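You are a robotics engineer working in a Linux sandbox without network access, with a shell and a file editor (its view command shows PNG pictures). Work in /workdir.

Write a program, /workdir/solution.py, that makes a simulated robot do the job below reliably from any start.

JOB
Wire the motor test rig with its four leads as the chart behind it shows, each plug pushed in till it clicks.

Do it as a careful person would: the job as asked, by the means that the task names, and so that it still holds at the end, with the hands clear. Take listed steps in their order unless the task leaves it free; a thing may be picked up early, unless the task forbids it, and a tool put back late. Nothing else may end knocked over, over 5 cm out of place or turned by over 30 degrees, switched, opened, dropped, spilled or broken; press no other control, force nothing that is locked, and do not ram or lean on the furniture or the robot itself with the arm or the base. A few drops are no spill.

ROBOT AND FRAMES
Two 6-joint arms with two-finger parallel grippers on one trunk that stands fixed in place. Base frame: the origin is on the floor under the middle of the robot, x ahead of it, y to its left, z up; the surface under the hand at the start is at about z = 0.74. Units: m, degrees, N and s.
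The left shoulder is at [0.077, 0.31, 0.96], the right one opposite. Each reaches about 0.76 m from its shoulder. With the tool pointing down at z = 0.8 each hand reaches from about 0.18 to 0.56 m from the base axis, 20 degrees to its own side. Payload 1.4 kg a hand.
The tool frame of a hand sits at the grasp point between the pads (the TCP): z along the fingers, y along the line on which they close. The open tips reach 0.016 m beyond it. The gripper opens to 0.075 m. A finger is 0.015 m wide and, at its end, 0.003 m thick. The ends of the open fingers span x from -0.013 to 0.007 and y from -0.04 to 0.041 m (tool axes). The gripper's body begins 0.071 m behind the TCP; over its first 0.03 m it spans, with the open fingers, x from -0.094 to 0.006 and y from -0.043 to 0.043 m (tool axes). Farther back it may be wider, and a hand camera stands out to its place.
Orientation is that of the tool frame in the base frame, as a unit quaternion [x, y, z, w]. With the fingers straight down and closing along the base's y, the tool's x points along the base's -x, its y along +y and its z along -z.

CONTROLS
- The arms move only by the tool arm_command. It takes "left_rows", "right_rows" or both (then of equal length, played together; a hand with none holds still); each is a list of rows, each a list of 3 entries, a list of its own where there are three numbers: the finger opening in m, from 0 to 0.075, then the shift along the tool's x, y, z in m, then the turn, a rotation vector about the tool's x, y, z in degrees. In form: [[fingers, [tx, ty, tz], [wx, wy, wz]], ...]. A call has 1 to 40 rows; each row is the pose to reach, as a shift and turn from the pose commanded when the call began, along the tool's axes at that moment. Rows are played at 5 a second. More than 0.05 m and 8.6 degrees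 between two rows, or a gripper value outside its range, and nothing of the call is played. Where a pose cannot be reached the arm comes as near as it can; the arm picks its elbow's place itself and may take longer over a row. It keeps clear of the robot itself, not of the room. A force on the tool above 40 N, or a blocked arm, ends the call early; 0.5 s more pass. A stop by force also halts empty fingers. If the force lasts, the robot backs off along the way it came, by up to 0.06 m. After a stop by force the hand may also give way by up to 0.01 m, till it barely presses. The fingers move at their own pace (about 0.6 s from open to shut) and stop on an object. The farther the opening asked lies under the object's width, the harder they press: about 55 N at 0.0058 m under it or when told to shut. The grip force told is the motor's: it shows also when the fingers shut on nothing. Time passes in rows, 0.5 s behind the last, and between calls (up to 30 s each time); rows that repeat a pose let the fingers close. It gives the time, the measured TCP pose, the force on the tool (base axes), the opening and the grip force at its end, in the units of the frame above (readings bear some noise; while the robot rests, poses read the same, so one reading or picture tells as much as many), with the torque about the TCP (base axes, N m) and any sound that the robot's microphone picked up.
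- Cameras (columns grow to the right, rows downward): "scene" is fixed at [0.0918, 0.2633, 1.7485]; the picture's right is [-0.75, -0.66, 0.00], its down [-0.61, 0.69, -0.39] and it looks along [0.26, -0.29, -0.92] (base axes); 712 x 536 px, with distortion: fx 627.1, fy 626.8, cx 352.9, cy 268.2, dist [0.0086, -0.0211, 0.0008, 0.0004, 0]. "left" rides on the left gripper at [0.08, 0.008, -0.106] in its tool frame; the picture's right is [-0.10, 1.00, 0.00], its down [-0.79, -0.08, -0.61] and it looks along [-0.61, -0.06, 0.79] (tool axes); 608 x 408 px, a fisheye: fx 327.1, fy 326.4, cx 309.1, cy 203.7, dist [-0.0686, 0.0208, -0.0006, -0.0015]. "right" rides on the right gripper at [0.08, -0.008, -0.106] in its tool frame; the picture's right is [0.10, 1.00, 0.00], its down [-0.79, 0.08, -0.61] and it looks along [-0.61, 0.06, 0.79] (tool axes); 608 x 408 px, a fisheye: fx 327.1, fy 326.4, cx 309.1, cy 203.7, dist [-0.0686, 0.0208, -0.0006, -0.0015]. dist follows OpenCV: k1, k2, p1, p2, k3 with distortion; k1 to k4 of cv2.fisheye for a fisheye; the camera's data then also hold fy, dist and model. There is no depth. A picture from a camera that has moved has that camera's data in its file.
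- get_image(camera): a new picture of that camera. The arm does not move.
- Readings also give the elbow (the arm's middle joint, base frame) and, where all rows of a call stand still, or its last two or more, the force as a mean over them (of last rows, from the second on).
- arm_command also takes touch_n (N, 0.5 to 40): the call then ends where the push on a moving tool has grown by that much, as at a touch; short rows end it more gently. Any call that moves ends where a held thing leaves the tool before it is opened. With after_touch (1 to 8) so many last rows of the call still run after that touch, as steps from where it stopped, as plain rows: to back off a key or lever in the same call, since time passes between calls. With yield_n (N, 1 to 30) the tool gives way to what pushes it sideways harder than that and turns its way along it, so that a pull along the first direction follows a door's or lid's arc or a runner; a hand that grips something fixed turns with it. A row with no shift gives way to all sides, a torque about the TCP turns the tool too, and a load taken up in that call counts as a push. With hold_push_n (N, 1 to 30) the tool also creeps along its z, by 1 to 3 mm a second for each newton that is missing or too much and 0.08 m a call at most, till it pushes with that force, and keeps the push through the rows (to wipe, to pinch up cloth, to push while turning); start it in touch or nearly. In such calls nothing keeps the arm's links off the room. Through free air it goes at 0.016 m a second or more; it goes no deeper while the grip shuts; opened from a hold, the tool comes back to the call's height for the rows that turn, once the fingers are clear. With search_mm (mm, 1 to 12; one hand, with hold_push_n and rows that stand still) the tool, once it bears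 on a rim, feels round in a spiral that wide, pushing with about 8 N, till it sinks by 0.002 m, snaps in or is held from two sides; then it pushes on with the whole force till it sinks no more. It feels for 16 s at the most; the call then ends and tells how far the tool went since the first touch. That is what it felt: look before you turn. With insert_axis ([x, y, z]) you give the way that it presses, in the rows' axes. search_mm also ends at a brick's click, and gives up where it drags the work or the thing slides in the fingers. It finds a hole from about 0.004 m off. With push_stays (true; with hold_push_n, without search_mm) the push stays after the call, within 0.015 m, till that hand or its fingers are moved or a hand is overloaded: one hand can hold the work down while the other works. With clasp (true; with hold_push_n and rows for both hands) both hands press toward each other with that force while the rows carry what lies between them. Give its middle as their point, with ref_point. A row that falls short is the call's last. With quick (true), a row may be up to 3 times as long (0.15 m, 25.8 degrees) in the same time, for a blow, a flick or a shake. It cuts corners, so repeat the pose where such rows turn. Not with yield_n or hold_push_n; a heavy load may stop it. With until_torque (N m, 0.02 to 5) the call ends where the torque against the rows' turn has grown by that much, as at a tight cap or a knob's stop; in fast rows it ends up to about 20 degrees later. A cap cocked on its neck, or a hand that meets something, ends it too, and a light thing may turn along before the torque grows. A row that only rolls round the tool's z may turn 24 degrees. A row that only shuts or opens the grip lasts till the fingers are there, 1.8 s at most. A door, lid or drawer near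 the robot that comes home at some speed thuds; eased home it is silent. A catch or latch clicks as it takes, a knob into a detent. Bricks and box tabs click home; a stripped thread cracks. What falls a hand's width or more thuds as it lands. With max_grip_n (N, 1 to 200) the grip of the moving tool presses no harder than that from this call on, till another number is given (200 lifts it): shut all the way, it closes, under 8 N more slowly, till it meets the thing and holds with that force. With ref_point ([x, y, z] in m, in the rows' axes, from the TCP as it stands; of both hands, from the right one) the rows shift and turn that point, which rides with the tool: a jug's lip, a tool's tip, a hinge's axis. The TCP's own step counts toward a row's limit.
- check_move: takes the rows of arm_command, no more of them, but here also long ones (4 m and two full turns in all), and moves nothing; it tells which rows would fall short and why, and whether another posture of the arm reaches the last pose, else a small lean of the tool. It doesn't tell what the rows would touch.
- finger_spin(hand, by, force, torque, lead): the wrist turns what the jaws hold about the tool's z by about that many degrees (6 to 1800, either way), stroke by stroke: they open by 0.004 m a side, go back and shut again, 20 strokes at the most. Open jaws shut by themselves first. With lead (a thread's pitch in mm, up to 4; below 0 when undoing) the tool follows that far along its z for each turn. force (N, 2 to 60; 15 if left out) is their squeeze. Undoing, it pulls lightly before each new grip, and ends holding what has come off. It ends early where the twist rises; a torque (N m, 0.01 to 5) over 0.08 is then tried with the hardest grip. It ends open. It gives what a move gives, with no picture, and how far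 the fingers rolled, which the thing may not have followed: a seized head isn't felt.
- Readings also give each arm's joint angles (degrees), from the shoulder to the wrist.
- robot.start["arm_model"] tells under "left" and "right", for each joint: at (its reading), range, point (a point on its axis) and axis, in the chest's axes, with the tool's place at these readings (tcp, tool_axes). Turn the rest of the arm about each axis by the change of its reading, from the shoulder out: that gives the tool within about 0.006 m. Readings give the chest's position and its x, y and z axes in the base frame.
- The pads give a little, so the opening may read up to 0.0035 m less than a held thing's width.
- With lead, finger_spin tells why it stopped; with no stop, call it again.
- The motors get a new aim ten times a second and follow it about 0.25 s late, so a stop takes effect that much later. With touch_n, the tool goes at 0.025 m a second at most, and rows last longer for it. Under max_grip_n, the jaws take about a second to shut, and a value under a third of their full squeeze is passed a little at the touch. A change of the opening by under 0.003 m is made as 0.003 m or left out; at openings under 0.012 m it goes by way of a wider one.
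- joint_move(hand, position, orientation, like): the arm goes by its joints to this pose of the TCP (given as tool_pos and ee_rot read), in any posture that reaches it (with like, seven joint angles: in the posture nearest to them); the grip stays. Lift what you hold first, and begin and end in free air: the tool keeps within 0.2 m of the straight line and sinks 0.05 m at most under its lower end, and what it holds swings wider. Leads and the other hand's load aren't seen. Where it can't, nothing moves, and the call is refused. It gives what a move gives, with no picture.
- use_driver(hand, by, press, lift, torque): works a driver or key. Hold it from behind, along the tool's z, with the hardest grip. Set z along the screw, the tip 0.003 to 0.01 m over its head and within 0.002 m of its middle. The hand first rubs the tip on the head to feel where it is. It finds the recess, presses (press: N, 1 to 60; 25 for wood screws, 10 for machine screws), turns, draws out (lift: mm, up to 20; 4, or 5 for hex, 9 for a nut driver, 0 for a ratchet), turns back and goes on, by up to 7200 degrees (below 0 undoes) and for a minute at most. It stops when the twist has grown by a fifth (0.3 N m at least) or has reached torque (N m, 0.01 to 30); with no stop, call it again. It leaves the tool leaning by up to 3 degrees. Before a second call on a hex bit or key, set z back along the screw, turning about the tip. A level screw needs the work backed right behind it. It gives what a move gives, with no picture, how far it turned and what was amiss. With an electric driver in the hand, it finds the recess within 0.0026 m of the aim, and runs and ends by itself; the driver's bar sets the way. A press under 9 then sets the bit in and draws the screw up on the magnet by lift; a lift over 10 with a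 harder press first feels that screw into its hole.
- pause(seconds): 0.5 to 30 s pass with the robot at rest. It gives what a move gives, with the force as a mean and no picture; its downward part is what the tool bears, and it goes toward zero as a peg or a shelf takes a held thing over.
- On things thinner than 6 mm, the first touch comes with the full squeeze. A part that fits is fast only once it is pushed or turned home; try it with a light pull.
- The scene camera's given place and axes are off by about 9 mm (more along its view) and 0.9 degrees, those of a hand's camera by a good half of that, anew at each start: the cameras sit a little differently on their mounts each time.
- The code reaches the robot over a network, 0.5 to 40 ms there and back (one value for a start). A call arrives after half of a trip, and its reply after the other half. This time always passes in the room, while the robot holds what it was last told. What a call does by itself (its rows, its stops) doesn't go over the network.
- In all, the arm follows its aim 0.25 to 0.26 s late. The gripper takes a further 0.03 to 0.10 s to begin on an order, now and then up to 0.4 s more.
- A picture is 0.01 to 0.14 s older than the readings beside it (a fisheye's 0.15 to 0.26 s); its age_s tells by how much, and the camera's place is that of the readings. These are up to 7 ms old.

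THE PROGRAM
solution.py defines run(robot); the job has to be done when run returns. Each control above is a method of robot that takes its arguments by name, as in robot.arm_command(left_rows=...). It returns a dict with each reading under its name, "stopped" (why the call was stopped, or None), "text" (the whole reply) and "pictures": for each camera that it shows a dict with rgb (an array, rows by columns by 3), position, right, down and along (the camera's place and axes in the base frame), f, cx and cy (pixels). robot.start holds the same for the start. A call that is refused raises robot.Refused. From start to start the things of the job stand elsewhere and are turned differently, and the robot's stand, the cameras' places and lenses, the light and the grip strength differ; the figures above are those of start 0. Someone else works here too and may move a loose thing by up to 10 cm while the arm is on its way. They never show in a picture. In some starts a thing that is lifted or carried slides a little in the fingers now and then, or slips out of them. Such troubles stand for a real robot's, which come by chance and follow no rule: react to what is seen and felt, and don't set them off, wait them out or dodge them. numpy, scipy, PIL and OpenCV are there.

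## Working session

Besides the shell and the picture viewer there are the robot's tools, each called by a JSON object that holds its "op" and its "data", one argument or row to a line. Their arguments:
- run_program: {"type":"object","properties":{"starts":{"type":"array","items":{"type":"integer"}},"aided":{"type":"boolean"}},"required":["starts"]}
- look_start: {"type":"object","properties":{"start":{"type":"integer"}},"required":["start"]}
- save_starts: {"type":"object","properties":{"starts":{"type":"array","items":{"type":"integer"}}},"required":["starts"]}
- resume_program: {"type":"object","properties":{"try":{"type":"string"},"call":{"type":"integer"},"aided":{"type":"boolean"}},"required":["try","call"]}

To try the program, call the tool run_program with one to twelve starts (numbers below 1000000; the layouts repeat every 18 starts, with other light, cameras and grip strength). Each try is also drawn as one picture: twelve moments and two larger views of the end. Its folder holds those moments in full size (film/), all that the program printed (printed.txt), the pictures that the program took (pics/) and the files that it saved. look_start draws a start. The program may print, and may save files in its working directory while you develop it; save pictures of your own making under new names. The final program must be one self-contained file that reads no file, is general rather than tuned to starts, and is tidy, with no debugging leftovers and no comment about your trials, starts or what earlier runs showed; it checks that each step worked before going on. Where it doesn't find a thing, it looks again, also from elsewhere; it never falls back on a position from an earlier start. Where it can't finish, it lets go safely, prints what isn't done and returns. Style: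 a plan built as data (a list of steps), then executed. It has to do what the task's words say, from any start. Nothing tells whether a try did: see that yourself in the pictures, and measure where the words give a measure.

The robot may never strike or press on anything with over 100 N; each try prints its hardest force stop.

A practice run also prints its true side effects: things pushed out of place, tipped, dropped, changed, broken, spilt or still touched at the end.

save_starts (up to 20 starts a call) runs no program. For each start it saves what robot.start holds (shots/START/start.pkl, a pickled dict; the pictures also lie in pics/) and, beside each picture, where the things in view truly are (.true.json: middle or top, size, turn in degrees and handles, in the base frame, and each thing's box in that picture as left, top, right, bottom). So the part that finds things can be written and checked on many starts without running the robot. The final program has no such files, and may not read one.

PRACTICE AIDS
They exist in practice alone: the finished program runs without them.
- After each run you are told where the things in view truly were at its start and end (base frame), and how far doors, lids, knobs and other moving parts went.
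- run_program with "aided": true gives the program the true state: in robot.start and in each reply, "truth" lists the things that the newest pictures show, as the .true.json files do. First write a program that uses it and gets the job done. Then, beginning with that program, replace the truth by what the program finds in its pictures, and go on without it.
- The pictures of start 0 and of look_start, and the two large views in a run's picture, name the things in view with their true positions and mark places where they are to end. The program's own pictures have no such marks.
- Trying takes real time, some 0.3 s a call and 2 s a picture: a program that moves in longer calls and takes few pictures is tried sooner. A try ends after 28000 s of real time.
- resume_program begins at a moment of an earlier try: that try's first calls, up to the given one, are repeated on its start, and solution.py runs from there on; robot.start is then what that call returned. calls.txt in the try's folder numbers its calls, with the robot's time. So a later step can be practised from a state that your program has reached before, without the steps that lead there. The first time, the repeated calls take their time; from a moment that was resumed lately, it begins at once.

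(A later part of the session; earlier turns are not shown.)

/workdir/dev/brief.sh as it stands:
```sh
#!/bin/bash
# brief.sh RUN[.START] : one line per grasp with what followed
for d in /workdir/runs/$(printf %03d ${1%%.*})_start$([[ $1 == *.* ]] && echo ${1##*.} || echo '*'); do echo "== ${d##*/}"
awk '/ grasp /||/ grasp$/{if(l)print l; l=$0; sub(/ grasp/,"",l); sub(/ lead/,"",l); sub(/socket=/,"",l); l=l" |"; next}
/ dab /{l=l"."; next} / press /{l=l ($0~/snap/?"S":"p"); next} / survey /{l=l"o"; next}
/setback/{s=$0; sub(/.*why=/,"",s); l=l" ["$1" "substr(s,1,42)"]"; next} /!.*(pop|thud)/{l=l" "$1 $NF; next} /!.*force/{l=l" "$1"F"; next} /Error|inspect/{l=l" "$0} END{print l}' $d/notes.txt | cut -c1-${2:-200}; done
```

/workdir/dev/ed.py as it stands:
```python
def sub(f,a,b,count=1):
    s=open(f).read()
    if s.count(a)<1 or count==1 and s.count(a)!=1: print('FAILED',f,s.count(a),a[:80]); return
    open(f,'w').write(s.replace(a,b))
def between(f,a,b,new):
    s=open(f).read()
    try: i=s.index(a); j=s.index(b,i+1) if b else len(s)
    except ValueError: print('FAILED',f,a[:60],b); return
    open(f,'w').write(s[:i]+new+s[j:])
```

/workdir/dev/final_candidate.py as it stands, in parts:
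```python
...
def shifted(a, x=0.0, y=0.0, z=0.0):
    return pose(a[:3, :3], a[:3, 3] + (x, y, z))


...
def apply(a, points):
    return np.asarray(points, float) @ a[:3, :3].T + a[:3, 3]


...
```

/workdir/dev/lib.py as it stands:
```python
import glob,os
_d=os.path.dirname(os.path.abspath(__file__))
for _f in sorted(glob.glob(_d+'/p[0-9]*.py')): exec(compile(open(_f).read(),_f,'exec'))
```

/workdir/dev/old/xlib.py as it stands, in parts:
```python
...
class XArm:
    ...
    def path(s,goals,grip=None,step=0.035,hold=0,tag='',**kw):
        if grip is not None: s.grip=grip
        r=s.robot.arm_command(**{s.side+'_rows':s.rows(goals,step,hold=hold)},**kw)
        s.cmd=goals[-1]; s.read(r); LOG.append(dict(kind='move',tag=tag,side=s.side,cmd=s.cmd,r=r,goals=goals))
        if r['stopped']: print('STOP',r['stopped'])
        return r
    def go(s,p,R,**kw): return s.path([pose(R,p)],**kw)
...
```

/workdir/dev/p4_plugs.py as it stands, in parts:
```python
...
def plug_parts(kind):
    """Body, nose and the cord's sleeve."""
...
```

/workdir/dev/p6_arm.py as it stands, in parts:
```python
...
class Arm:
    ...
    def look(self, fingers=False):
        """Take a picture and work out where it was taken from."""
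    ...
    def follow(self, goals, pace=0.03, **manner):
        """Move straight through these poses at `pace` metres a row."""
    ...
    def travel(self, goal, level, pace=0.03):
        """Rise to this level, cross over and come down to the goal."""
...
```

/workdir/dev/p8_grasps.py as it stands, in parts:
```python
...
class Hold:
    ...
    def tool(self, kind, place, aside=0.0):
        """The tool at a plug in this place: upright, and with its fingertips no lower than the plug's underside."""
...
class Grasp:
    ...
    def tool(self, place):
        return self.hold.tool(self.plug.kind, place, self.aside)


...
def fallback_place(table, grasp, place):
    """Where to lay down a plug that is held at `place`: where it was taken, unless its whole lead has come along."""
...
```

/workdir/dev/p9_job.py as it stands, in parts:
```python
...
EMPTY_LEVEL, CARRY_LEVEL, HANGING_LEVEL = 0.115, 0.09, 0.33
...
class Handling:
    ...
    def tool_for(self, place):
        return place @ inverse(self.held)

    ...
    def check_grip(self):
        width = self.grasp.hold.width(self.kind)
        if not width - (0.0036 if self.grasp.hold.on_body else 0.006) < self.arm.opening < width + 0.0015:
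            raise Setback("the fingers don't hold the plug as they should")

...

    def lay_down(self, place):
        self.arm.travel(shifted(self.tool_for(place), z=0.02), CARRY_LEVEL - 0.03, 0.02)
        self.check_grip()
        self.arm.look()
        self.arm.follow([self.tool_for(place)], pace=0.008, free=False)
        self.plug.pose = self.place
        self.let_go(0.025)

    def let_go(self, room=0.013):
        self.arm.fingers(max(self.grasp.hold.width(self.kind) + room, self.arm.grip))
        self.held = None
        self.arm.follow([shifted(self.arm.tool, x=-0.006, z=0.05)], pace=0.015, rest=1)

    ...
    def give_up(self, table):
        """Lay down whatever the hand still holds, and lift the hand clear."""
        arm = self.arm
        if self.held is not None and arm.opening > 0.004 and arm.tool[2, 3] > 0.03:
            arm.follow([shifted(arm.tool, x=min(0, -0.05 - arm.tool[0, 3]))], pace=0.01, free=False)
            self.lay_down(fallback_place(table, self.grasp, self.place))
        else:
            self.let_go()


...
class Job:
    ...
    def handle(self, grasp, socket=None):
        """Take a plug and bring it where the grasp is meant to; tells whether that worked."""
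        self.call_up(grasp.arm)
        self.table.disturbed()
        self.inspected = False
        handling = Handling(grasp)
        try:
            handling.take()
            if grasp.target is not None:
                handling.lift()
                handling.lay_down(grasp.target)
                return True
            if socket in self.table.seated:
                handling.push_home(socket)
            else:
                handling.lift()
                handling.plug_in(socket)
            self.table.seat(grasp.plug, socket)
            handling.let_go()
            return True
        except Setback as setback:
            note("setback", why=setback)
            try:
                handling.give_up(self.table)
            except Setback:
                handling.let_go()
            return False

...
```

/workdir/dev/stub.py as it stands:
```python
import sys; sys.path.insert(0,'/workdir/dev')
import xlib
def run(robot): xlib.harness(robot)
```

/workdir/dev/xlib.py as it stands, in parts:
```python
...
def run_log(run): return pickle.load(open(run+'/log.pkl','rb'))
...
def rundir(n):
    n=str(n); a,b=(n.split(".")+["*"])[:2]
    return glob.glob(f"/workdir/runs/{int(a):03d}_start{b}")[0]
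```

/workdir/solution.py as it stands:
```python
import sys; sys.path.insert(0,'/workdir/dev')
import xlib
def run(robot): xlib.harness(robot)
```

```bash
cd /workdir/dev; ./brief.sh 32.68 200 | tail -4; ./brief.sh 32.71 200; ./brief.sh 32.70 200 | grep "\["; grep -n '!' ../runs/032_start71/notes.txt | grep -v blocked | cut -c1-200; tail -22 ../runs/032_start71/notes.txt | cut -c1-200
```

```text
207 signal left at(-58,-54,14) H38/-24 op32 as0 enNone c0.11 THROTTLE OUT |...pSpo
240 signal right at(-75,-57,-50) H32/-23 op32 as0 enNone c0.19 DRIVER SIGNAL |.pSpo
265 power right at(-82,-157,22) H32/-23 op34 as0 en0 c0.35 LOOP METER OUT |..pSpo
296 power left at(-74,-183,-58) H44/-24 op41 as0 en-8 c0.23 LOOP DRIVER POWER |..pppppppp.pSpoooooo 359 inspect gaps=0.2 -0.1 -0.4 -0.0 -1.2 -0.2 -0.2 -0.4
== 032_start71
oo
8 power right at(-56,-196,17) H25/-20 op41 as0 enNone c1.02 to(-70,-220,10) room |o
25 power right at(-78,-142,15) H25/-20 op41 as0 enNone c0.99 to(-77,-163,9) room |oo
44 motor right at(-100,184,-17) H38/-24 op41 as0 enNone c0.65 STAND IN |.ppSpo
75 motor right at(-151,-63,64) H32/-23 op34 as0 enNone c0.54 DRIVER MOTOR |.pSpo
102 supply left at(-79,58,3) H38/-24 op41 as0 enNone c0.20 SUPPLY OUT |.pSpo
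128 supply left at(-90,57,-54) H32/-23 op41 as0 enNone c0.24 METER IN |.pSpo
156 signal left at(-63,-38,10) H38/-24 op32 as0 enNone c0.11 THROTTLE OUT |.pSpo
184 signal right at(-78,-63,-51) H38/-24 op32 as0 enNone c0.12 DRIVER SIGNAL |.pSpo
209 power right at(-75,-163,8) H32/-23 op41 as0 en0 c0.26 LOOP METER OUT |...pSpo
241 power left at(-78,-179,-62) H38/-24 op41 as0 en-12 c0.22 LOOP DRIVER POWER | [261 a cord is caught between the fingers] !263F !265Fo
269 power left at(-109,-166,-64) H38/-24 op41 as0 en-24 c0.20 LOOP DRIVER POWER |....ppSpoooooo 318 inspect gaps=-0.1 -0.3 -1.2 -0.0 -1.1 -0.9 -0.3 -0.4
176 signal left at(-92,-82,11) H38/-24 op32 as0 en8 c1.12 TANGLE THROTTLE OUT | [191 the fingers don't hold the plug as they sh]o
196 signal left at(-80,-82,22) H38/-24 op32 as0 en12 c1.15 TANGLE THROTTLE OUT | [207 the fingers don't hold the plug as they sh]o
41:   !93  snap
55:   !120  snap
70:   !149  snap
83:   !176  snap
96:   !202  snap
112:   !234  snap
125:   !263 stopped in row 13 (left hand): the force on the tool passed its limit at 40 N (the readings are from after the stop); the commanded pose is now the measured one 
126:   !265 stopped in row 5 (left hand): the force on the tool passed its limit at 40 N (the readings are from after the stop); the commanded pose is now the measured one 
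142:   !300  snap
277 lying m3 moved[ 0.  -1.5 -0.5] [-0.5  0.2  0.7] tool[ 0.8  0.6 -0.1] [-4.4 -3.5 11.1] T[ 1.5 -4.4 -2. ] -1 92 sh0.69
279 lying m0 moved[ 0.5 -0.3  0.5] [-0.2  0.1 -0.1] tool[-0.1 -0.3 -0.4] [ 1.6 -0.   1.9] T[ 1.2 -4.3 -2.1] -0 92 sh0.67
280 grip opening=0.0211
282 held m4 share=0.753 hidden=0 moved[  7.  -13.8   0.8] [-1.   0.3 -0.3] T[ 1.8 -4.7 -2.1] -2 92
285 held m8 share=0.726 hidden=0 moved[15.6  1.   1.2] [-0.9 -0.3 -0.1] T[ 4.6 -1.1 -2.8] 2 89
287 dry at[-0.3 -0.2 -0.5] [-9.5 -4.6  6.7]
289 dab at[ 0.2 -0.2 -0.1] [ 1.1  1.7 -2.8] offset[0. 0.] miss[ 1.7 -2.8] m7 T[ 4.1 -1.3 -1.1] 2 89
291 dab at[ 0.1 -0.2 -0.1] [ 1.2  1.3 -2.9] offset[0. 0.] miss[ 1.3 -2.8] m7 T[ 4.2 -0.7 -2.2] 2 89
293 dab at[ 0.1 -0.1 -0.1] [ 1.4  0.2 -1. ] offset[0. 0.] miss[ 0.2 -1. ] m7 T[ 4.4 -0.7 -2.3] 2 89
295 dab at[ 0.2 -0.2 -0.1] [ 1.  -0.1 -0.5] offset[0. 0.] miss[-0.1 -0.4] m7 T[ 4.  -1.1 -1.8] 2 89
297 press force=[15, 0, 0] heard= [-0.1 -0.7  0.1] [-1.6 -0.1  0.1] m7 T[ 4.4 -1.2 -2.4] 2 88
299 press force=[26, 0, 0] heard= [ 0.4 -0.2 -0.4] [ 0.7 -0.2 -0. ] m7 T[ 4.7 -1.2 -2.4] 3 87
   !300  snap
301 press force=[29, 0, 0] heard=snap [ 0.5 -0.4 -0.2] [ 4.3 -0.5 -0.4] m7 T[ 4.3 -1.5 -2.8] 2 88
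303 press force=[26, 0, 0] heard= [ 0.7 -0.  -0.2] [ 4.3 -0.6 -0.5] m7 T[ 4.3 -1.5 -2.8] 2 88
307 survey m12 
309 survey m6 
311 survey m18 
314 survey m12 
316 survey m7 
318 survey m13 
318 inspect gaps=-0.1 -0.3 -1.2 -0.0 -1.1 -0.9 -0.3 -0.4
```

View /workdir/runs/032_start71/film.png

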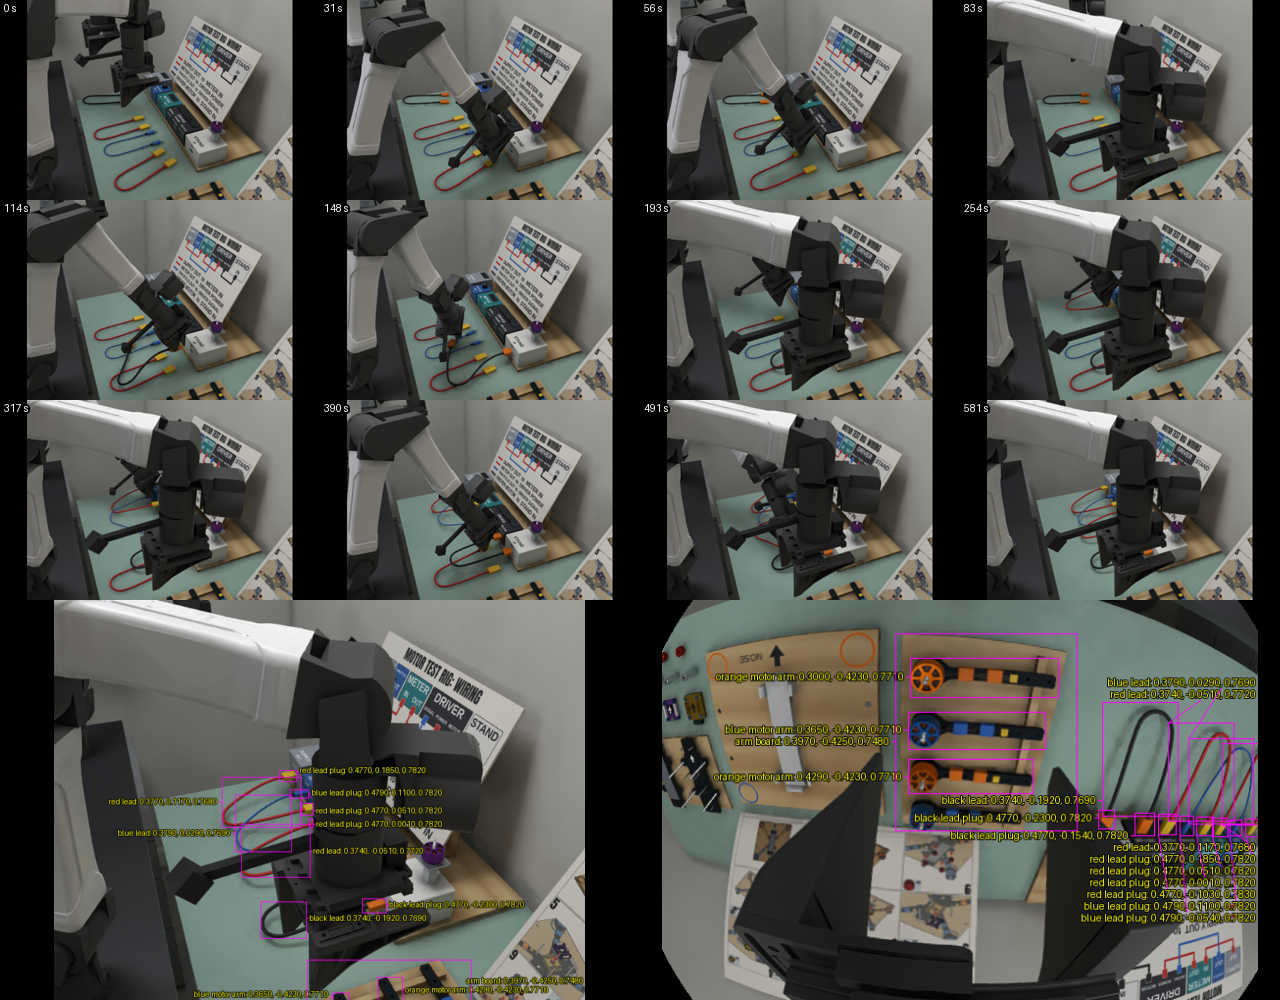

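```bash
cd /workdir/dev; sed -n '/^241 grasp/,/^277 /p' ../runs/032_start71/notes.txt | cut -c1-170; python show.py 32.71 "[241,251,253,256,261,269]" full
```

```text
241 grasp power lead left at(-78,-179,-62) H38/-24 op41 as0 en-12 c0.22 LOOP socket=DRIVER POWER
244 lying m7 moved[0. 0. 0.] [0. 0. 0.] tool[ 0.3 -0.1  0.2] [ 3.   4.1 71.8] T[ 4.4  1.8 -8. ] -6 70 sh0.77
250 lying m0 moved[14.8 11.9 -0.7] [-6.1 -6.1 -1.1] tool[-5.6 -2.9  1.6] [3.9 9.8 6.7] T[ 2.1 -4.9 -3. ] -7 72 sh0.56
252 lying m0 moved[3.6 2.  0.6] [-0.7 -2.2 -0.6] tool[-0.2  0.  -0.2] [2.2 4.5 0.2] T[ 1.5 -7.5 -2.7] -7 72 sh0.56
255 lying m0 moved[ 0.2  1.2 -1.2] [-1.2  2.7  1.1] tool[-1.3 -1.1  2. ] [  5.6 -11.3   3.2] T[ 0.7 -4.8 -1.5] -9 72 sh0.41
258 lying m0 moved[ 0.3 -0.9  0.4] [-0.  -0.2 -0. ] tool[ 0.6  0.6 -0.9] [-6.5  2.3 -6.8] T[ 0.5 -4.  -1.5] -8 72 sh0.64
259 grip opening=0.02
261 held m0 share=0.635 hidden=0.278 moved[ 2.3  0.8 -0.2] [-0.2  0.1 -0.2] T[ 6.9 -2.4  4.5] 0 72
261 setback why=a cord is caught between the fingers
   !263 stopped in row 13 (left hand): the force on the tool passed its limit at 40 N (the readings are from after the stop); the commanded pose is now the measured one 
   !265 stopped in row 5 (left hand): the force on the tool passed its limit at 40 N (the readings are from after the stop); the commanded pose is now the measured one 
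269 survey m11 pow(-109,-166,-64)
269 grasp power lead left at(-109,-166,-64) H38/-24 op41 as0 en-24 c0.20 LOOP socket=DRIVER POWER
272 lying m4 moved[ -1.6 -12.2  -1.5] [-4.9 -3.2 14.7] tool[7.7 4.  1.4] [ 0.9  6.3 42. ] T[ 0.9 -2.6 -2.6] -0 91 sh0.90
277 lying m3 moved[ 0.  -1.5 -0.5] [-0.5  0.2  0.7] tool[ 0.8  0.6 -0.1] [-4.4 -3.5 11.1] T[ 1.5 -4.4 -2. ] -1 92 sh0.69
```

View /workdir/view/a.png

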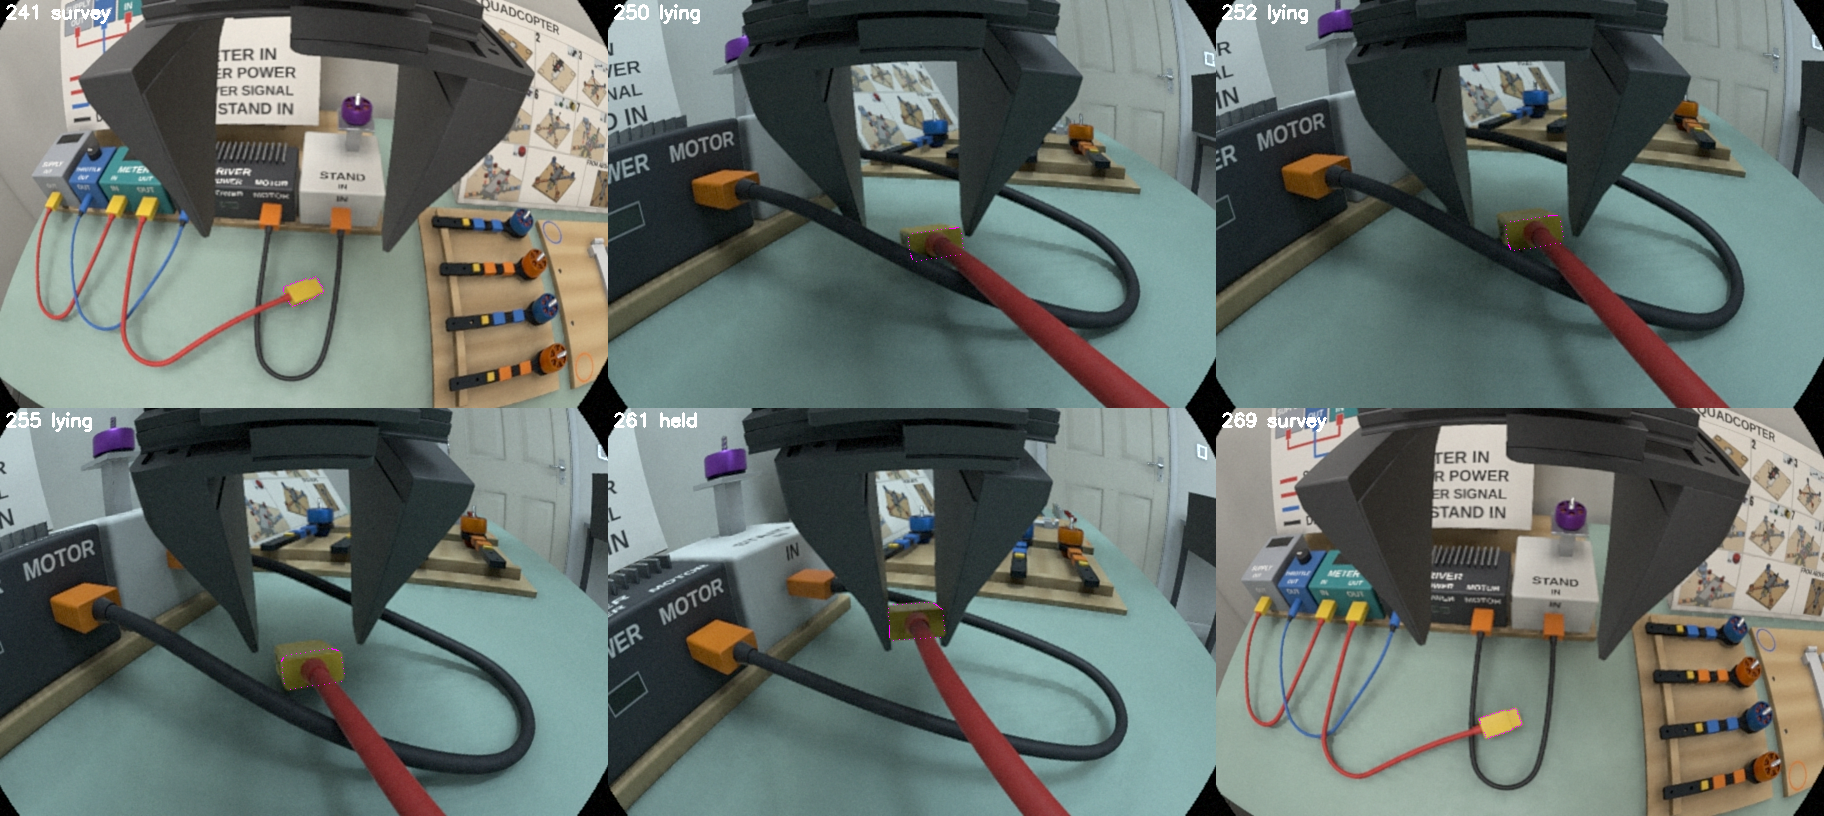

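```bash
cd /workdir/dev; cat calls.py; python calls.py 32.71 258 268; python - <<'E'
from xlib import *
D=run_log(rundir('32.71'))
for e in D['log']:
    if 243<e['n']<263 and 'place' in e: p=e['place']; print(e['n'],e['tag'],(p[:3,3]*1000).round(1),Rotation.from_matrix(p[:3,:3]).as_euler('xyz',degrees=True).round())
for n in range(258,268):
    r=D['calls'][n-1][2]
    if 'left_ft_force' in r: print(n,r['left_tool_pos'],r['left_ft_force'],r['left_opening'],[ (t['centre'],t['tilt']) for t in r.get('truth',[]) if 'red lead plug' in t['name'] and t['centre'][1]<-0.12])
E
```

```text
from xlib import *
run=rundir(sys.argv[1]); D=run_log(run); a,b=int(sys.argv[2]),int(sys.argv[3]); o=origin_of(int(run.split('start')[-1]))
for n in range(a,b+1):
    name,kw,r=D['calls'][n-1]
    if name!='arm_command': continue
    s=list(kw)[0][:-5]; rows=kw[s+'_rows']; R=Rotation.from_quat(r[s+'_ee_rot']).as_matrix()
    print(n,s[0],len(rows),'g%.3f'%rows[0][0],'op%.4f'%r[s+'_opening'],((np.array(r[s+'_tool_pos'])-o)*1000).round(),np.round(np.delete(r[s+'_joint angles'],2)),np.round(r[s+'_ft_force']),(r['stopped'] or '')[:40],r.get('heard',''))
259 l 4 g0.000 op0.0200 [-114. -181.   28.] [56. 67. 52. 29. 82. -9.] [-5.  8.  5.]  
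260 l 10 g0.000 op0.0200 [ -98. -180.   65.] [ 55.  68.  42.  39.  82. -10.] [-0. -1. -4.]  
262 l 4 g0.000 op0.0200 [ -97. -180.   66.] [ 55.  68.  42.  39.  82. -10.] [ 0. -1. -4.]  
263 l 13 g0.000 op0.0200 [-114. -170.   42.] [55. 78. 25. 53. 81. -6.] [ 0.  0. -2.] stopped in row 13 (left hand): the force 
264 l 4 g0.034 op0.0338 [-118. -170.   37.] [55. 78. 26. 53. 80. -6.] [-3.  2. -4.]  
265 l 5 g0.034 op0.0340 [-134. -162.   50.] [56. 76. 26. 58. 80. -5.] [  8. -12.  -2.] stopped in row 5 (left hand): the force  
266 l 28 g0.034 op0.0340 [-186.  479.  222.] [-32.   9.  98.  70.  82. -33.] [-6. -3. -4.]  
268 r 14 g0.070 op0.0697 [-148. -173.  229.] [18. 15. 90. 74. 90. 18.] [-7. -3. -4.]  
244 lying [ -78.4 -178.6    4.2] [ -1.   4. -62.]
250 lying [ -84.5 -184.7    3.1] [ -4.  22. -63.]
252 lying [ -85.2 -186.9    2.5] [ -5.  26. -63.]
255 lying [ -86.4 -184.2    3.6] [ -6.  27. -65.]
258 lying [ -86.4 -184.4    3.6] [ -5.  27. -64.]
261 held [ -74.8 -188.6   44.7] [ -0.  17. -65.]
259 [0.3762, -0.205, 0.7678] [-4.6, 8.5, 4.6] 0.02 [([0.392, -0.198, 0.751], 72)]
260 [0.3923, -0.204, 0.8051] [-0.4, -0.7, -4.5] 0.02 [([0.403, -0.199, 0.784], 72)]
262 [0.3926, -0.2043, 0.8062] [0.1, -1.4, -4.5] 0.02 [([0.403, -0.199, 0.785], 72)]
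263 [0.376, -0.1937, 0.7818] [0.4, 0.0, -1.9] 0.02 [([0.376, -0.169, 0.754], 65)]
264 [0.3715, -0.1937, 0.7766] [-2.7, 1.6, -4.0] 0.0338 [([0.373, -0.173, 0.756], 89)]
265 [0.3555, -0.1856, 0.7902] [7.9, -11.5, -2.3] 0.034 [([0.371, -0.182, 0.759], 90)]
266 [0.3037, 0.4545, 0.9624] [-6.2, -3.3, -4.2] 0.034 [([0.37, -0.179, 0.763], 91)]
267 [0.306, 0.4574, 0.9786] [-4.8, -1.1, -3.9] 0.034 [([0.37, -0.179, 0.763], 91)]
```

```bash
cd /workdir/dev; cat > e.py <<'E'
from ed import *
between('p9_job.py','    def lay_down(self, place):','    def let_go(','''    def lay_down(self, goal):
        """Bring the tool to this pose, or as far over it as the plug's lowest corner asks, and let go."""
        lowest = min(apply(goal @ self.held, part.corners)[:, 2].min() - part.rounding for part in plug_parts(self.kind))
        goal = shifted(goal, z=max(0, -lowest))
        self.arm.travel(shifted(goal, z=0.02), CARRY_LEVEL - 0.03, 0.02)
        self.check_grip()
        self.arm.look()
        self.arm.follow([goal], pace=0.008, free=False)
        self.plug.pose = self.place
        self.let_go(0.025)

''')
sub('p9_job.py',"self.lay_down(fallback_place(table, self.grasp, self.place))","self.lay_down(self.grasp.tool(fallback_place(table, self.grasp, self.place)))")
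sub('p9_job.py',"handling.lay_down(grasp.target)","handling.lay_down(handling.tool_for(grasp.target))")
E
python e.py; ./brief.sh 32.70; sed -n '/^176 grasp/,/^215 /p' ../runs/032_start70/notes.txt | cut -c1-170; python show.py 32.70 "[176,185,189,196,203,205]" full
```

```text
== 032_start70
oo
8 power right at(-133,-219,-22) H0/-15 op41 as0 enNone c0.95 to(-83,-233,-13) room |o
25 power right at(-70,-150,-3) H25/-20 op41 as0 enNone c0.92 to(-70,-169,-2) room |oo
44 motor left at(-45,167,4) H44/-24 op41 as0 enNone c0.71 STAND IN |..pSpo
72 motor right at(-100,-44,58) H32/-23 op35 as4 enNone c0.67 DRIVER MOTOR |..pSpo
102 supply left at(-69,67,1) H38/-24 op41 as0 enNone c0.14 SUPPLY OUT |..pSpo
130 supply left at(-80,64,-50) H32/-23 op41 as0 enNone c0.22 METER IN |....p...pSpo
176 signal left at(-92,-82,11) H38/-24 op32 as0 en8 c1.12 TANGLE THROTTLE OUT | [191 the fingers don't hold the plug as they sh]o
196 signal left at(-80,-82,22) H38/-24 op32 as0 en12 c1.15 TANGLE THROTTLE OUT | [207 the fingers don't hold the plug as they sh]o
212 signal left at(-82,-76,13) H32/-23 op32 as0 enNone c1.18 TANGLE THROTTLE OUT |....pSpo
255 signal left at(-127,-88,-70) H38/-24 op32 as0 enNone c0.19 DRIVER SIGNAL |...pSpo
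286 power left at(-68,-168,-3) H38/-24 op34 as0 en0 c0.15 LOOP METER OUT |...pSpo
323 power right at(-88,-184,-61) H38/-24 op34 as0 en-4 c0.15 LOOP DRIVER POWER |.pSpoooooo 365 inspect gaps=-0.0 -0.1 -1.0 0.0 -1.1 -1.8 -0.4 -0.3
176 grasp signal lead left at(-92,-82,11) H38/-24 op32 as0 en8 c1.12 TANGLE socket=THROTTLE OUT
179 lying m6 moved[-1.2  1.2 -3.1] [-0.1 -0.6 -0.3] tool[ 1.8 -0.7  3.4] [-2.7  8.  62.1] T[-0.5  0.  -0.3] -0 90 sh0.93
185 lying m5 moved[ 0.5 -0.   0.1] [ 0.1  0.1 -0. ] tool[-0.  -0.1  0.2] [ 4.   1.  13.7] T[-0.4  0.1 -0.4] -0 90 sh0.86
187 lying m5 moved[-2.4 -1.   0.3] [ 0.3 -0.1 -0.1] tool[-1.3 -1.1  0.2] [ 6.4 -4.5 10.2] T[-0.1 -0.1 -0.6] -0 90 sh0.82
190 lying m5 moved[-0.5  1.4 16.1] [ 0.8 -3.6  0.6] tool[ -0.1  -3.3 -15.9] [-0.8  7.4 -1.8] T[-2.4  0.4  0.3] -5 90 sh0.83
191 grip opening=0.0209
191 setback why=the fingers don't hold the plug as they should
196 survey m10 pow(-75,-232,-5) pow(-68,-168,-4) sig(-91,-74,11) sig(-80,-82,22)
196 grasp signal lead left at(-80,-82,22) H38/-24 op32 as0 en12 c1.15 TANGLE socket=THROTTLE OUT
199 lying m4 moved[ 0.9 -0.3 -0.3] [ 0.3  0.9 -0.4] tool[-0.7  1.4 -0.2] [-7.9 -3.2 70.3] T[ 0.2  0.3 -0.6] -0 90 sh0.92
204 lying m0 moved[-1.3 -2.5 -0.1] [ 1.   0.3 -0.7] tool[-0.6  1.7  0.5] [ 1.   2.1 12.3] T[ 1.2  0.6 -1.7] -0 90 sh0.70
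206 lying m0 moved[-3.9 -0.7  1.3] [ 0.4 -0.5 -0.6] tool[ 1.  -0.3 -1.3] [-1.4  4.3  0. ] T[-0.3  3.8 -2.1] -1 90 sh0.68
207 grip opening=0.0219
207 setback why=the fingers don't hold the plug as they should
212 survey m11 pow(-75,-232,-6) pow(-68,-168,-4) sig(-82,-76,13) sig(-73,-88,20)
212 grasp signal lead left at(-82,-76,13) H32/-23 op32 as0 enNone c1.18 TANGLE socket=THROTTLE OUT
215 lying m6 moved[-0.6  0.8 -2.8] [ 0.1 -1.  -0.2] tool[-0.2 -0.7  2.4] [-2.3 -2.1 66.6] T[ 0.3 -0.1 -0.5] -0 90 sh0.97
```

View /workdir/view/a.png

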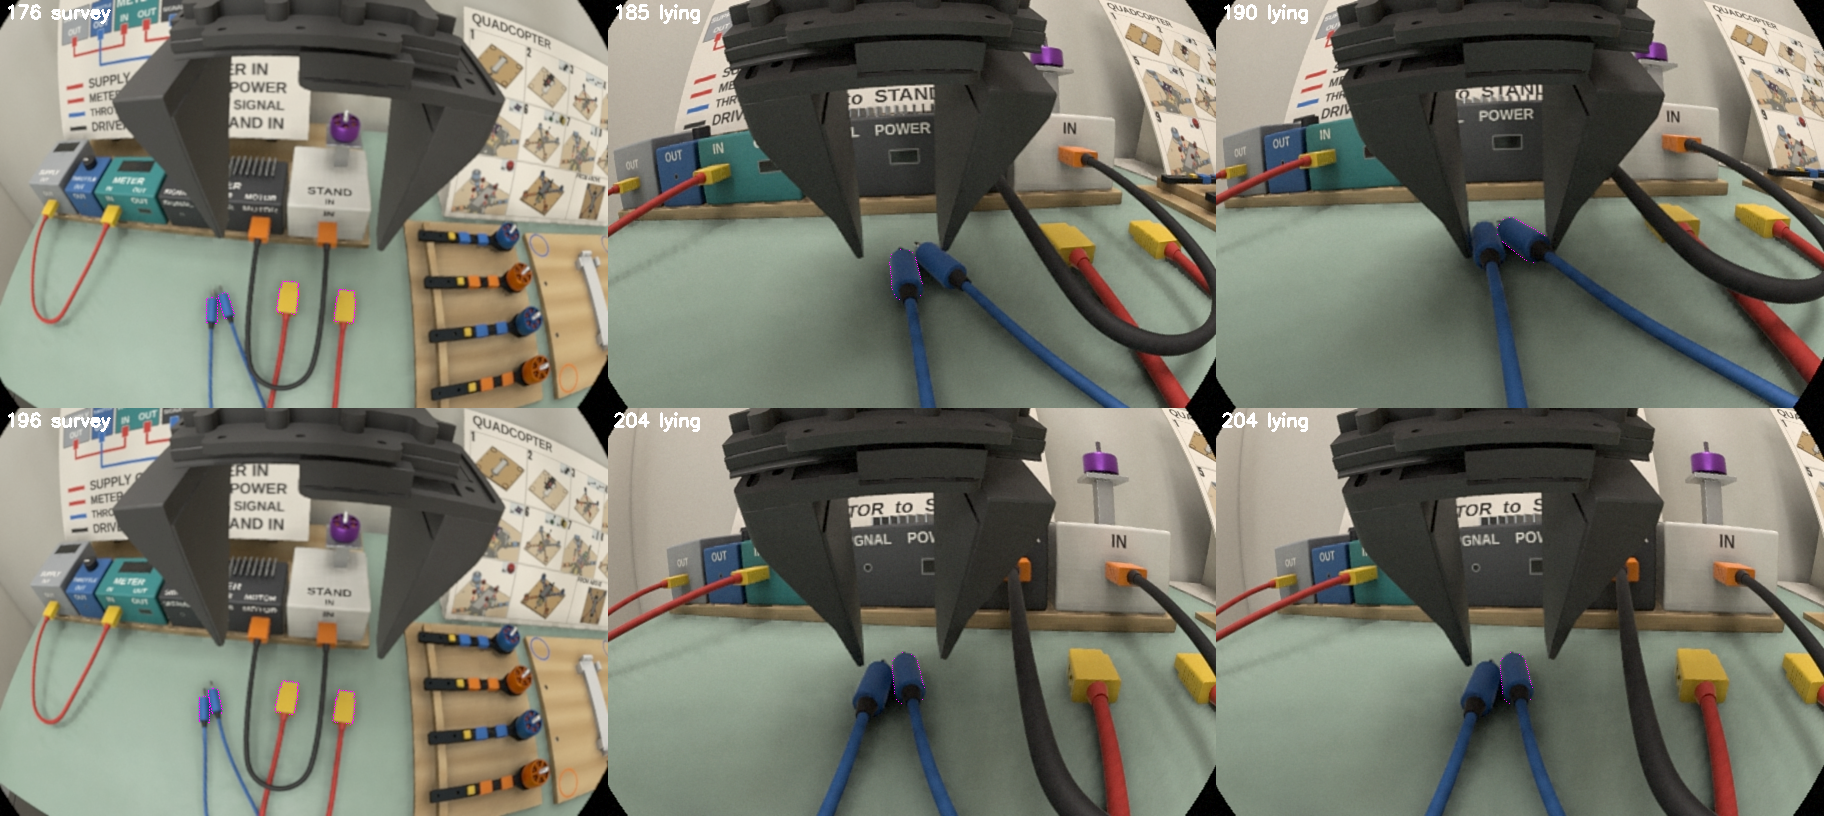

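```bash
cd /workdir/dev; cat > t32.py <<'E'
from xlib import *
n_runs=0
for run in sorted(glob.glob('/workdir/runs/0[123][0-9]_start*')):
    if not os.path.exists(run+'/log.pkl'): continue
    D=pickle.load(open(run+'/log.pkl','rb')); last={}; busy=-1; any_t=False
    for n,(name,kw,r) in enumerate(D['calls'],1):
        if max(r.get('left_gripper_force',0),r.get('right_gripper_force',0))>5 or min(r.get('left_tool_pos',[1]*3)[2],r.get('right_tool_pos',[1]*3)[2])<0.80: busy=n
        if name!='get_image' or not r.get('truth'): continue
        any_t=True; by={}
        for t in r['truth']: by.setdefault(t['name'],[]).append(np.array(t['centre']))
        for k,v in by.items():
            if k in last and len(v)==len(last[k][1]) and (last[k][0]>busy+2 or 'lead' not in k):
                d=[min(np.linalg.norm(a-b) for b in last[k][1]) for a in v]
                if max(d)>0.012 and ('motor arm' not in k) and not (k.startswith('red') and len(v)<(4 if 'plug' in k else 2)) and not ('plug' in k and len(v)<2): print(run.split('/')[-1],last[k][0],n,k,np.round(d,3))
            last[k]=(n,v)
    n_runs+=any_t
print(n_runs)
E
python t32.py | tail -30; grep -l "isn't where it was seen" ../runs/0[23]*/notes.txt | wc -l; cat ../runs/032_start77/calls.txt | head -5; ls ../runs/032_start77
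```

```text
3
1 3.8 s arm_command
2 4.5 s joint_move
3 7.5 s arm_command
4 8.2 s joint_move
5 8.2 s get_image
calls.txt
film
film.png
log.pkl
notes.txt
pics
printed.txt
solution.pyTraceback (most recent call last):
  File "/workdir/dev/t32.py", line 6, in <module>
    for n,(name,kw,r) in enumerate(D['calls'],1):
                                   ~^^^^^^^^^
KeyError: 'calls'
```

```bash
cd /workdir/dev; sed -i "s/; last={}; busy=-1; any_t=False/; last={}; busy=-1; any_t=False\n    if not isinstance(D,dict) or 'calls' not in D: continue/" t32.py; python t32.py | tail -30; grep -H "isn't where it was seen" ../runs/0[23]*/notes.txt
```

```text
63
../runs/027_start26/notes.txt:251 setback why=the plug isn't where it was seen
../runs/027_start31/notes.txt:292 setback why=the plug isn't where it was seen
../runs/027_start34/notes.txt:277 setback why=the plug isn't where it was seen
../runs/027_start34/notes.txt:372 setback why=the plug isn't where it was seen
../runs/027_start34/notes.txt:384 setback why=the plug isn't where it was seen
../runs/027_start34/notes.txt:425 setback why=the plug isn't where it was seen
```

```bash
cd /workdir/dev; cut -c1-150 p1_rigdata.py; cat p2_rig.py p5_kin.py build.py; python build.py; awk 'length>120{print FILENAME": "FNR": "length}' ../solution.py | wc -l; cp stub.py ../solution.py
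```

```text
# ---------------------------------------------------------------- the rig
# Rig frame: x = 0 on the modules' front and growing into them, y = 0 in their middle, z = 0 on the table.

SOCKET_HEIGHT = 0.0407
SOCKETS = {"SUPPLY OUT": 0.209, "THROTTLE OUT": 0.134, "METER IN": 0.075, "METER OUT": 0.025,
           "DRIVER SIGNAL": -0.030, "DRIVER POWER": -0.080, "DRIVER MOTOR": -0.130, "STAND IN": -0.2056}

# left end, right end, top, colour of the front, colour of the top
MODULES = [(0.250, 0.168, 0.0828, (93, 92, 94), (165, 158, 160)), (0.163, 0.105, 0.0708, (38, 59, 90), (80, 105, 152)),
           (0.100, 0.000, 0.0708, (31, 69, 66), (66, 120, 120)), (-0.005, -0.155, 0.0708, (37, 36, 35), (80, 78, 77)),
           (-0.160, -0.250, 0.0708, (148, 144, 133), (222, 210, 200))]
BASE_COLOUR, TABLE_COLOUR, CHART_COLOUR = (105, 86, 60), (127, 135, 120), (208, 194, 181)

CHART_FOOT, CHART_LEAN = np.array([0.1098, 0.0, 0.0743]), 25.2

# The lettering, line by line: face, level on that face, letter height, and each word's middle (y) and width.
LETTERING = [
    ("front", 0.0606, 0.0088, [("OUT", 0.209, 0.026), ("OUT", 0.134, 0.026), ("IN", 0.075, 0.0123),
                               ("OUT", 0.025, 0.026), ("IN", -0.2056, 0.0123)]),
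    ("front", 0.0606, 0.0075, [("SIGNAL", -0.0297, 0.040), ("POWER", -0.0798, 0.040), ("MOTOR", -0.1298, 0.040)]),
    ("top", 0.0087, 0.0072, [("OUT", 0.2091, 0.021), ("OUT", 0.1341, 0.021), ("IN", 0.0751, 0.010),
                             ("OUT", 0.0251, 0.021), ("IN", -0.2056, 0.010), ("SIGNAL", -0.0298, 0.037),
                             ("POWER", -0.0798, 0.037), ("MOTOR", -0.1298, 0.037)]),
    ("top", 0.0237, 0.0100, [("SUPPLY", 0.2088, 0.051), ("METER", 0.0501, 0.051), ("DRIVER", -0.0799, 0.051),
                             ("STAND", -0.2052, 0.051)]),
    ("top", 0.0237, 0.0070, [("THROTTLE", 0.1341, 0.051)]),
    ("chart", 0.0904, 0.0153, [("SUPPLY", 0.1246, 0.089), ("OUT", 0.0526, 0.0469), ("METER", -0.0557, 0.0778),
                               ("IN", -0.1116, 0.0222)]),
    ("chart", 0.0664, 0.0139, [("METER", 0.1338, 0.0705), ("OUT", 0.0721, 0.0425), ("DRIVER", -0.0280, 0.0761),
                               ("POWER", -0.1092, 0.0761)]),
    ("chart", 0.0428, 0.0124, [("THROTTLE", 0.1213, 0.0963), ("OUT", 0.0502, 0.0381), ("DRIVER", -0.0387, 0.0682),
                               ("SIGNAL", -0.1108, 0.0682)]),
    ("chart", 0.0190, 0.0150, [("DRIVER", 0.1277, 0.0825), ("MOTOR", 0.0407, 0.0813), ("STAND", -0.0802, 0.0752),
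                               ("IN", -0.1338, 0.0218)]),
]
LETTER_WIDTHS = {"I": 278, "M": 833, "W": 944, "O": 778, "G": 778, "E": 667, "P": 667, "S": 667, "V": 667,
                 "Y": 667, "L": 611, "T": 611}


@dataclass
class Mark:
    """A word on the rig or its chart: its look, and where its middle lies."""
    name: str
    face: str
    middle: np.ndarray
    down: np.ndarray
    texel: float
    look: np.ndarray


def draw_word(word, width, height, texel):
    """The word in white on black, with a margin, at this size of a texel."""
    cells = np.array([LETTER_WIDTHS.get(letter, 722) for letter in word], float)
    fine = 80 / height
    size = np.array([round(width / texel) + 4, round(height / texel) + 6])
    canvas = np.zeros(np.rint(size[::-1] * texel * fine).astype(int), np.uint8)
    middles = canvas.shape[1] / 2 + (np.cumsum(cells) - cells / 2 - cells.sum() / 2) * width * fine / cells.sum()
    for letter, middle in zip(word, middles):
        glyph = np.zeros((160, 160), np.uint8)
        cv2.putText(glyph, letter, (30, 110), cv2.FONT_HERSHEY_SIMPLEX, 3.1, 255, 16)
        x, y, w, h = cv2.boundingRect(glyph)
        left, top = round(middle - w / 2), (canvas.shape[0] - h) // 2
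        canvas[top:top + h, left:left + w] |= glyph[y:y + h, x:x + w]
    return cv2.resize(canvas, tuple(size), interpolation=cv2.INTER_AREA).astype(np.float32)


@lru_cache(None)
def rig_marks():
    marks = []
    chart_up = turn("y", CHART_LEAN)[:, 2]
    for face, level, height, words in LETTERING:
        for word, y, width in words:
            top = next((m[2] for m in MODULES if m[1] < y < m[0]), 0)
            middle, down = {"front": ([0, y, level], [0, 0, -1]), "top": ([level, y, top], [-1, 0, 0]),
                            "chart": (CHART_FOOT + level * chart_up + [0, y, 0], -chart_up)}[face]
            ink = -1 if face == "chart" or y < MODULES[-1][0] else 1
            texel = height / 12
            marks.append(Mark(word, face, np.array(middle, float), np.array(down, float), texel,
                              ink * draw_word(word, width, height, texel)))
    return marks


@lru_cache(None)
def rig_colours():
    """Points on the rig and around it, with the tones to expect there."""
    points, colours = [], []
    for index, y in enumerate(np.arange(-0.258, 0.259, 0.004)):
        stagger = (index * 0.382) % 1
        for left, right, top, front_colour, top_colour in MODULES:
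            if right < y < left:
                points += [(0, y, 0.013 + 0.018 * stagger), (0, y, 0.050), (0.003 + 0.03 * stagger, y, top)]
                colours += [front_colour, front_colour, top_colour]
        points += [(-0.006, y, 0.001 + 0.011 * stagger), (-0.008 - 0.025 * stagger, y, 0)]
        colours += [BASE_COLOUR, TABLE_COLOUR]
        if -0.16 < y < 0.24 and index % 2:
            points.append(CHART_FOOT + [0.003, y, 0.006])
            colours.append(CHART_COLOUR)
    return np.array(points, np.float32), tones(colours)


def rough_camera(view, guess, cover):
    """Search round the guess for the camera pose that makes the rig's colours fit the picture best."""
    points, expected = rig_colours()
    image = tones(cv2.GaussianBlur(view.rgb, (0, 0), 1.2))
    scale = np.array([0.14, 0.14, 0.45], np.float32)

    def costs(steps):
        axes = (Rotation.from_rotvec(steps[:, :3]).as_matrix() @ guess[:3, :3]).astype(np.float32)
        pixels = view.pixels((points - (guess[:3, 3] + steps[:, 3:])[:, None].astype(np.float32)) @ axes)
        seen = view.shows(pixels)
        misfit = (sample(image, pixels) - expected) / scale
        misfit -= (misfit * seen[..., None]).sum(1, keepdims=True) / np.maximum(seen.sum(1), 1)[:, None, None]
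        return np.where(seen, 1 - np.exp(-(misfit ** 2).sum(-1)), 0.5).mean(1)

    return nudged(guess, search(costs, cover, 0.001)[0])


def match_mark(view, camera, mark, reach):
    """Find a mark within `reach` texels of where it should be: its pixel, and that pixel's weights."""
    right = np.array([0.0, -1.0, 0.0])
    ends = view.project(mark.middle + mark.texel * np.array([[0, 0, 0], right, mark.down]), camera)
    stretch = (ends[1:] - ends[0]).T
    facing = np.cross(mark.down, right) @ (camera[:3, 3] - mark.middle) > 0
    if not facing or not view.shows(ends[0]) or abs(np.linalg.det(stretch)) < 1e-3:
        return None
    texels_per_pixel = np.linalg.norm(np.linalg.inv(stretch), axis=1)
    if texels_per_pixel.max() > 3.2:
        return None
    rows, columns = mark.look.shape
    across = (np.arange(columns + 2 * reach) - (columns - 1) / 2 - reach) * mark.texel
    along = (np.arange(rows + 2 * reach) - (rows - 1) / 2 - reach) * mark.texel
    pixels = view.project(mark.middle + across[None, :, None] * right + along[:, None, None] * mark.down, camera)
    if view.shows(pixels[reach:-reach, reach:-reach]).mean() < 0.85:
        return None
    look = cv2.GaussianBlur(mark.look, (0, 0), 0.9 * texels_per_pixel[0], sigmaY=0.9 * texels_per_pixel[1])
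    score = cv2.matchTemplate(sample(view.grey, pixels), look, cv2.TM_CCOEFF_NORMED)
    row, column = np.unravel_index(score.argmax(), score.shape)
    if score[row, column] < 0.68 or not (0 < row < 2 * reach and 0 < column < 2 * reach):
        return None
    shift = np.array([column - reach + peak_offset(score[row, column - 1:column + 2]),
                      row - reach + peak_offset(score[row - 1:row + 2, column])]) * mark.texel
    return view.project(mark.middle + shift[0] * right + shift[1] * mark.down, camera), float(score[row, column])


def peak_offset(three):
    return 0.5 * (three[0] - three[2]) / min(three[0] - 2 * three[1] + three[2], -1e-6)


def fine_camera(view, guess, cover, camera):
    """Refine `camera` on the rig's lettering. Gives the pose, its covariance and the marks that agree with it."""
    for reach, tolerance in ((20, 10), (8, 4), (4, 2)):
        found = [(mark, match_mark(view, camera, mark, reach)) for mark in rig_marks()]
        found = [(mark, hit[0]) for mark, hit in found if hit]
        if len(found) < 3:
            return guess, cover, []
        points, pixels = np.array([m.middle for m, _ in found]), np.array([p for _, p in found])
        noise = np.array([{"front": 0.2, "top": 0.35, "chart": 0.4}[m.face] for m, _ in found])[:, None]
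        step, rest = fit(lambda step: (view.project(points, nudged(guess, step)) - pixels) / noise,
                          difference(camera, guess), cover, tolerance, 10)
        camera = nudged(guess, step)
        errors = np.linalg.norm(view.project(points, camera) - pixels, axis=1)
        agreed = [pair for pair, error in zip(found, errors) if error < 1.2]
    return camera, rest, agreed


# ---------------------------------------------------------------- the arms

class Chain:
    """An arm's kinematics over its six joints, in the base frame; angles in degrees."""

    def __init__(self, model, chest):
        self.chest = chest
        self.moving = [i for i, axis in enumerate(model["axis"]) if np.linalg.norm(axis) > 0.5]
        self.rest = np.array(model["at"])[self.moving]
        self.limits = np.array(model["range"])[self.moving]
        self.points = apply(chest, model["point"])[self.moving]
        axes = np.array(model["axis"])[self.moving] @ chest[:3, :3].T
        self.axes = axes / np.linalg.norm(axes, axis=1, keepdims=True)
        tool_axes = Rotation.from_matrix(np.array(model["tool_axes"]).T).as_matrix()
        self.tool = chest @ pose(tool_axes, model["tcp"])

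    def unfold(self, angles):
        """The tool's pose, and each joint's axis and a point on it."""
        frame, axes, points = np.eye(4), [], []
        for point, axis, angle in zip(self.points, self.axes, np.radians(angles - self.rest)):
            axes.append(frame[:3, :3] @ axis)
            points.append(apply(frame, point))
            rotation = rotation_of(axis * angle)
            frame = frame @ pose(rotation, point - rotation @ point)
        return frame @ self.tool, axes, points

    def forward(self, angles):
        """The tool's pose, and how it turns and shifts with each joint (per degree)."""
        tool, axes, points = self.unfold(angles)
        return tool, np.radians(np.c_[axes, np.cross(axes, tool[:3, 3] - points)].T)

    def body_room(self, angles):
        """How far the wrist and the hand's camera are from meeting the beam that carries the shoulders."""
        tool, _, points = self.unfold(angles)
        offsets = apply(inverse(self.chest), [points[4], apply(tool, (0.079, 0, -0.125))]) - (0.127, 0, -0.138)
        return (np.hypot(offsets[:, 0], offsets[:, 2]) - (0.159, 0.061)).min()

    def solve(self, goal, start, margins=0.0):
        """Joint angles within their ranges that reach the goal, or else its place rather than its turn; and whether they do."""
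        low, high = self.limits[:, 0] + margins, self.limits[:, 1] - margins
        angles, weight = np.clip(start, low, high), np.array([0.04, 0.04, 0.04, 1, 1, 1])
        for _ in range(40):
            tool, slopes = self.forward(angles)
            error, free = difference(goal, tool), np.ones(6, bool)
            if np.abs(error).max() < 3e-5:
                return angles, True
            for _ in range(3):
                weighted = slopes * weight[:, None] * free
                step = np.linalg.solve(weighted.T @ weighted + 1e-10 * np.eye(6), weighted.T @ (error * weight))
                free &= np.where(step > 0, angles < high, angles > low)
            if np.abs(step * free).max() < 1e-4:
                break
            angles = np.clip(angles + step / max(1, np.abs(step).max() / 15), low, high)
        return angles, False


import glob,re,ast,sys
DOC='''"""Wire the motor test rig with its four leads, as its chart shows.

The hand cameras place themselves by the rig's lettering and find the plugs by their colours and outlines. Each plug is
taken by its sides, measured in the fingers, led into its socket and pushed till it clicks. All sockets are looked at
again at the end.
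"""
'''
parts=[open(f).read().strip('\n') for f in sorted(glob.glob('/workdir/dev/p[0-9]*.py'))]
s=DOC+'\n\n\n'.join(parts)+'\n'
s=''.join(l for l in s.splitlines(True) if not l.lstrip().startswith('note('))
s=re.sub(r'(\w+) = (.*)  # only for notes\n',r'\2\n',s)
s=re.sub(r'\n{4,}','\n\n\n',s)
ast.parse(s)
out=sys.argv[1] if len(sys.argv)>1 else '/workdir/solution.py'
open(out,'w').write(s)
print(len(s.splitlines()),'lines; longest',max(map(len,s.splitlines())))
1870 lines; longest 128
27
```

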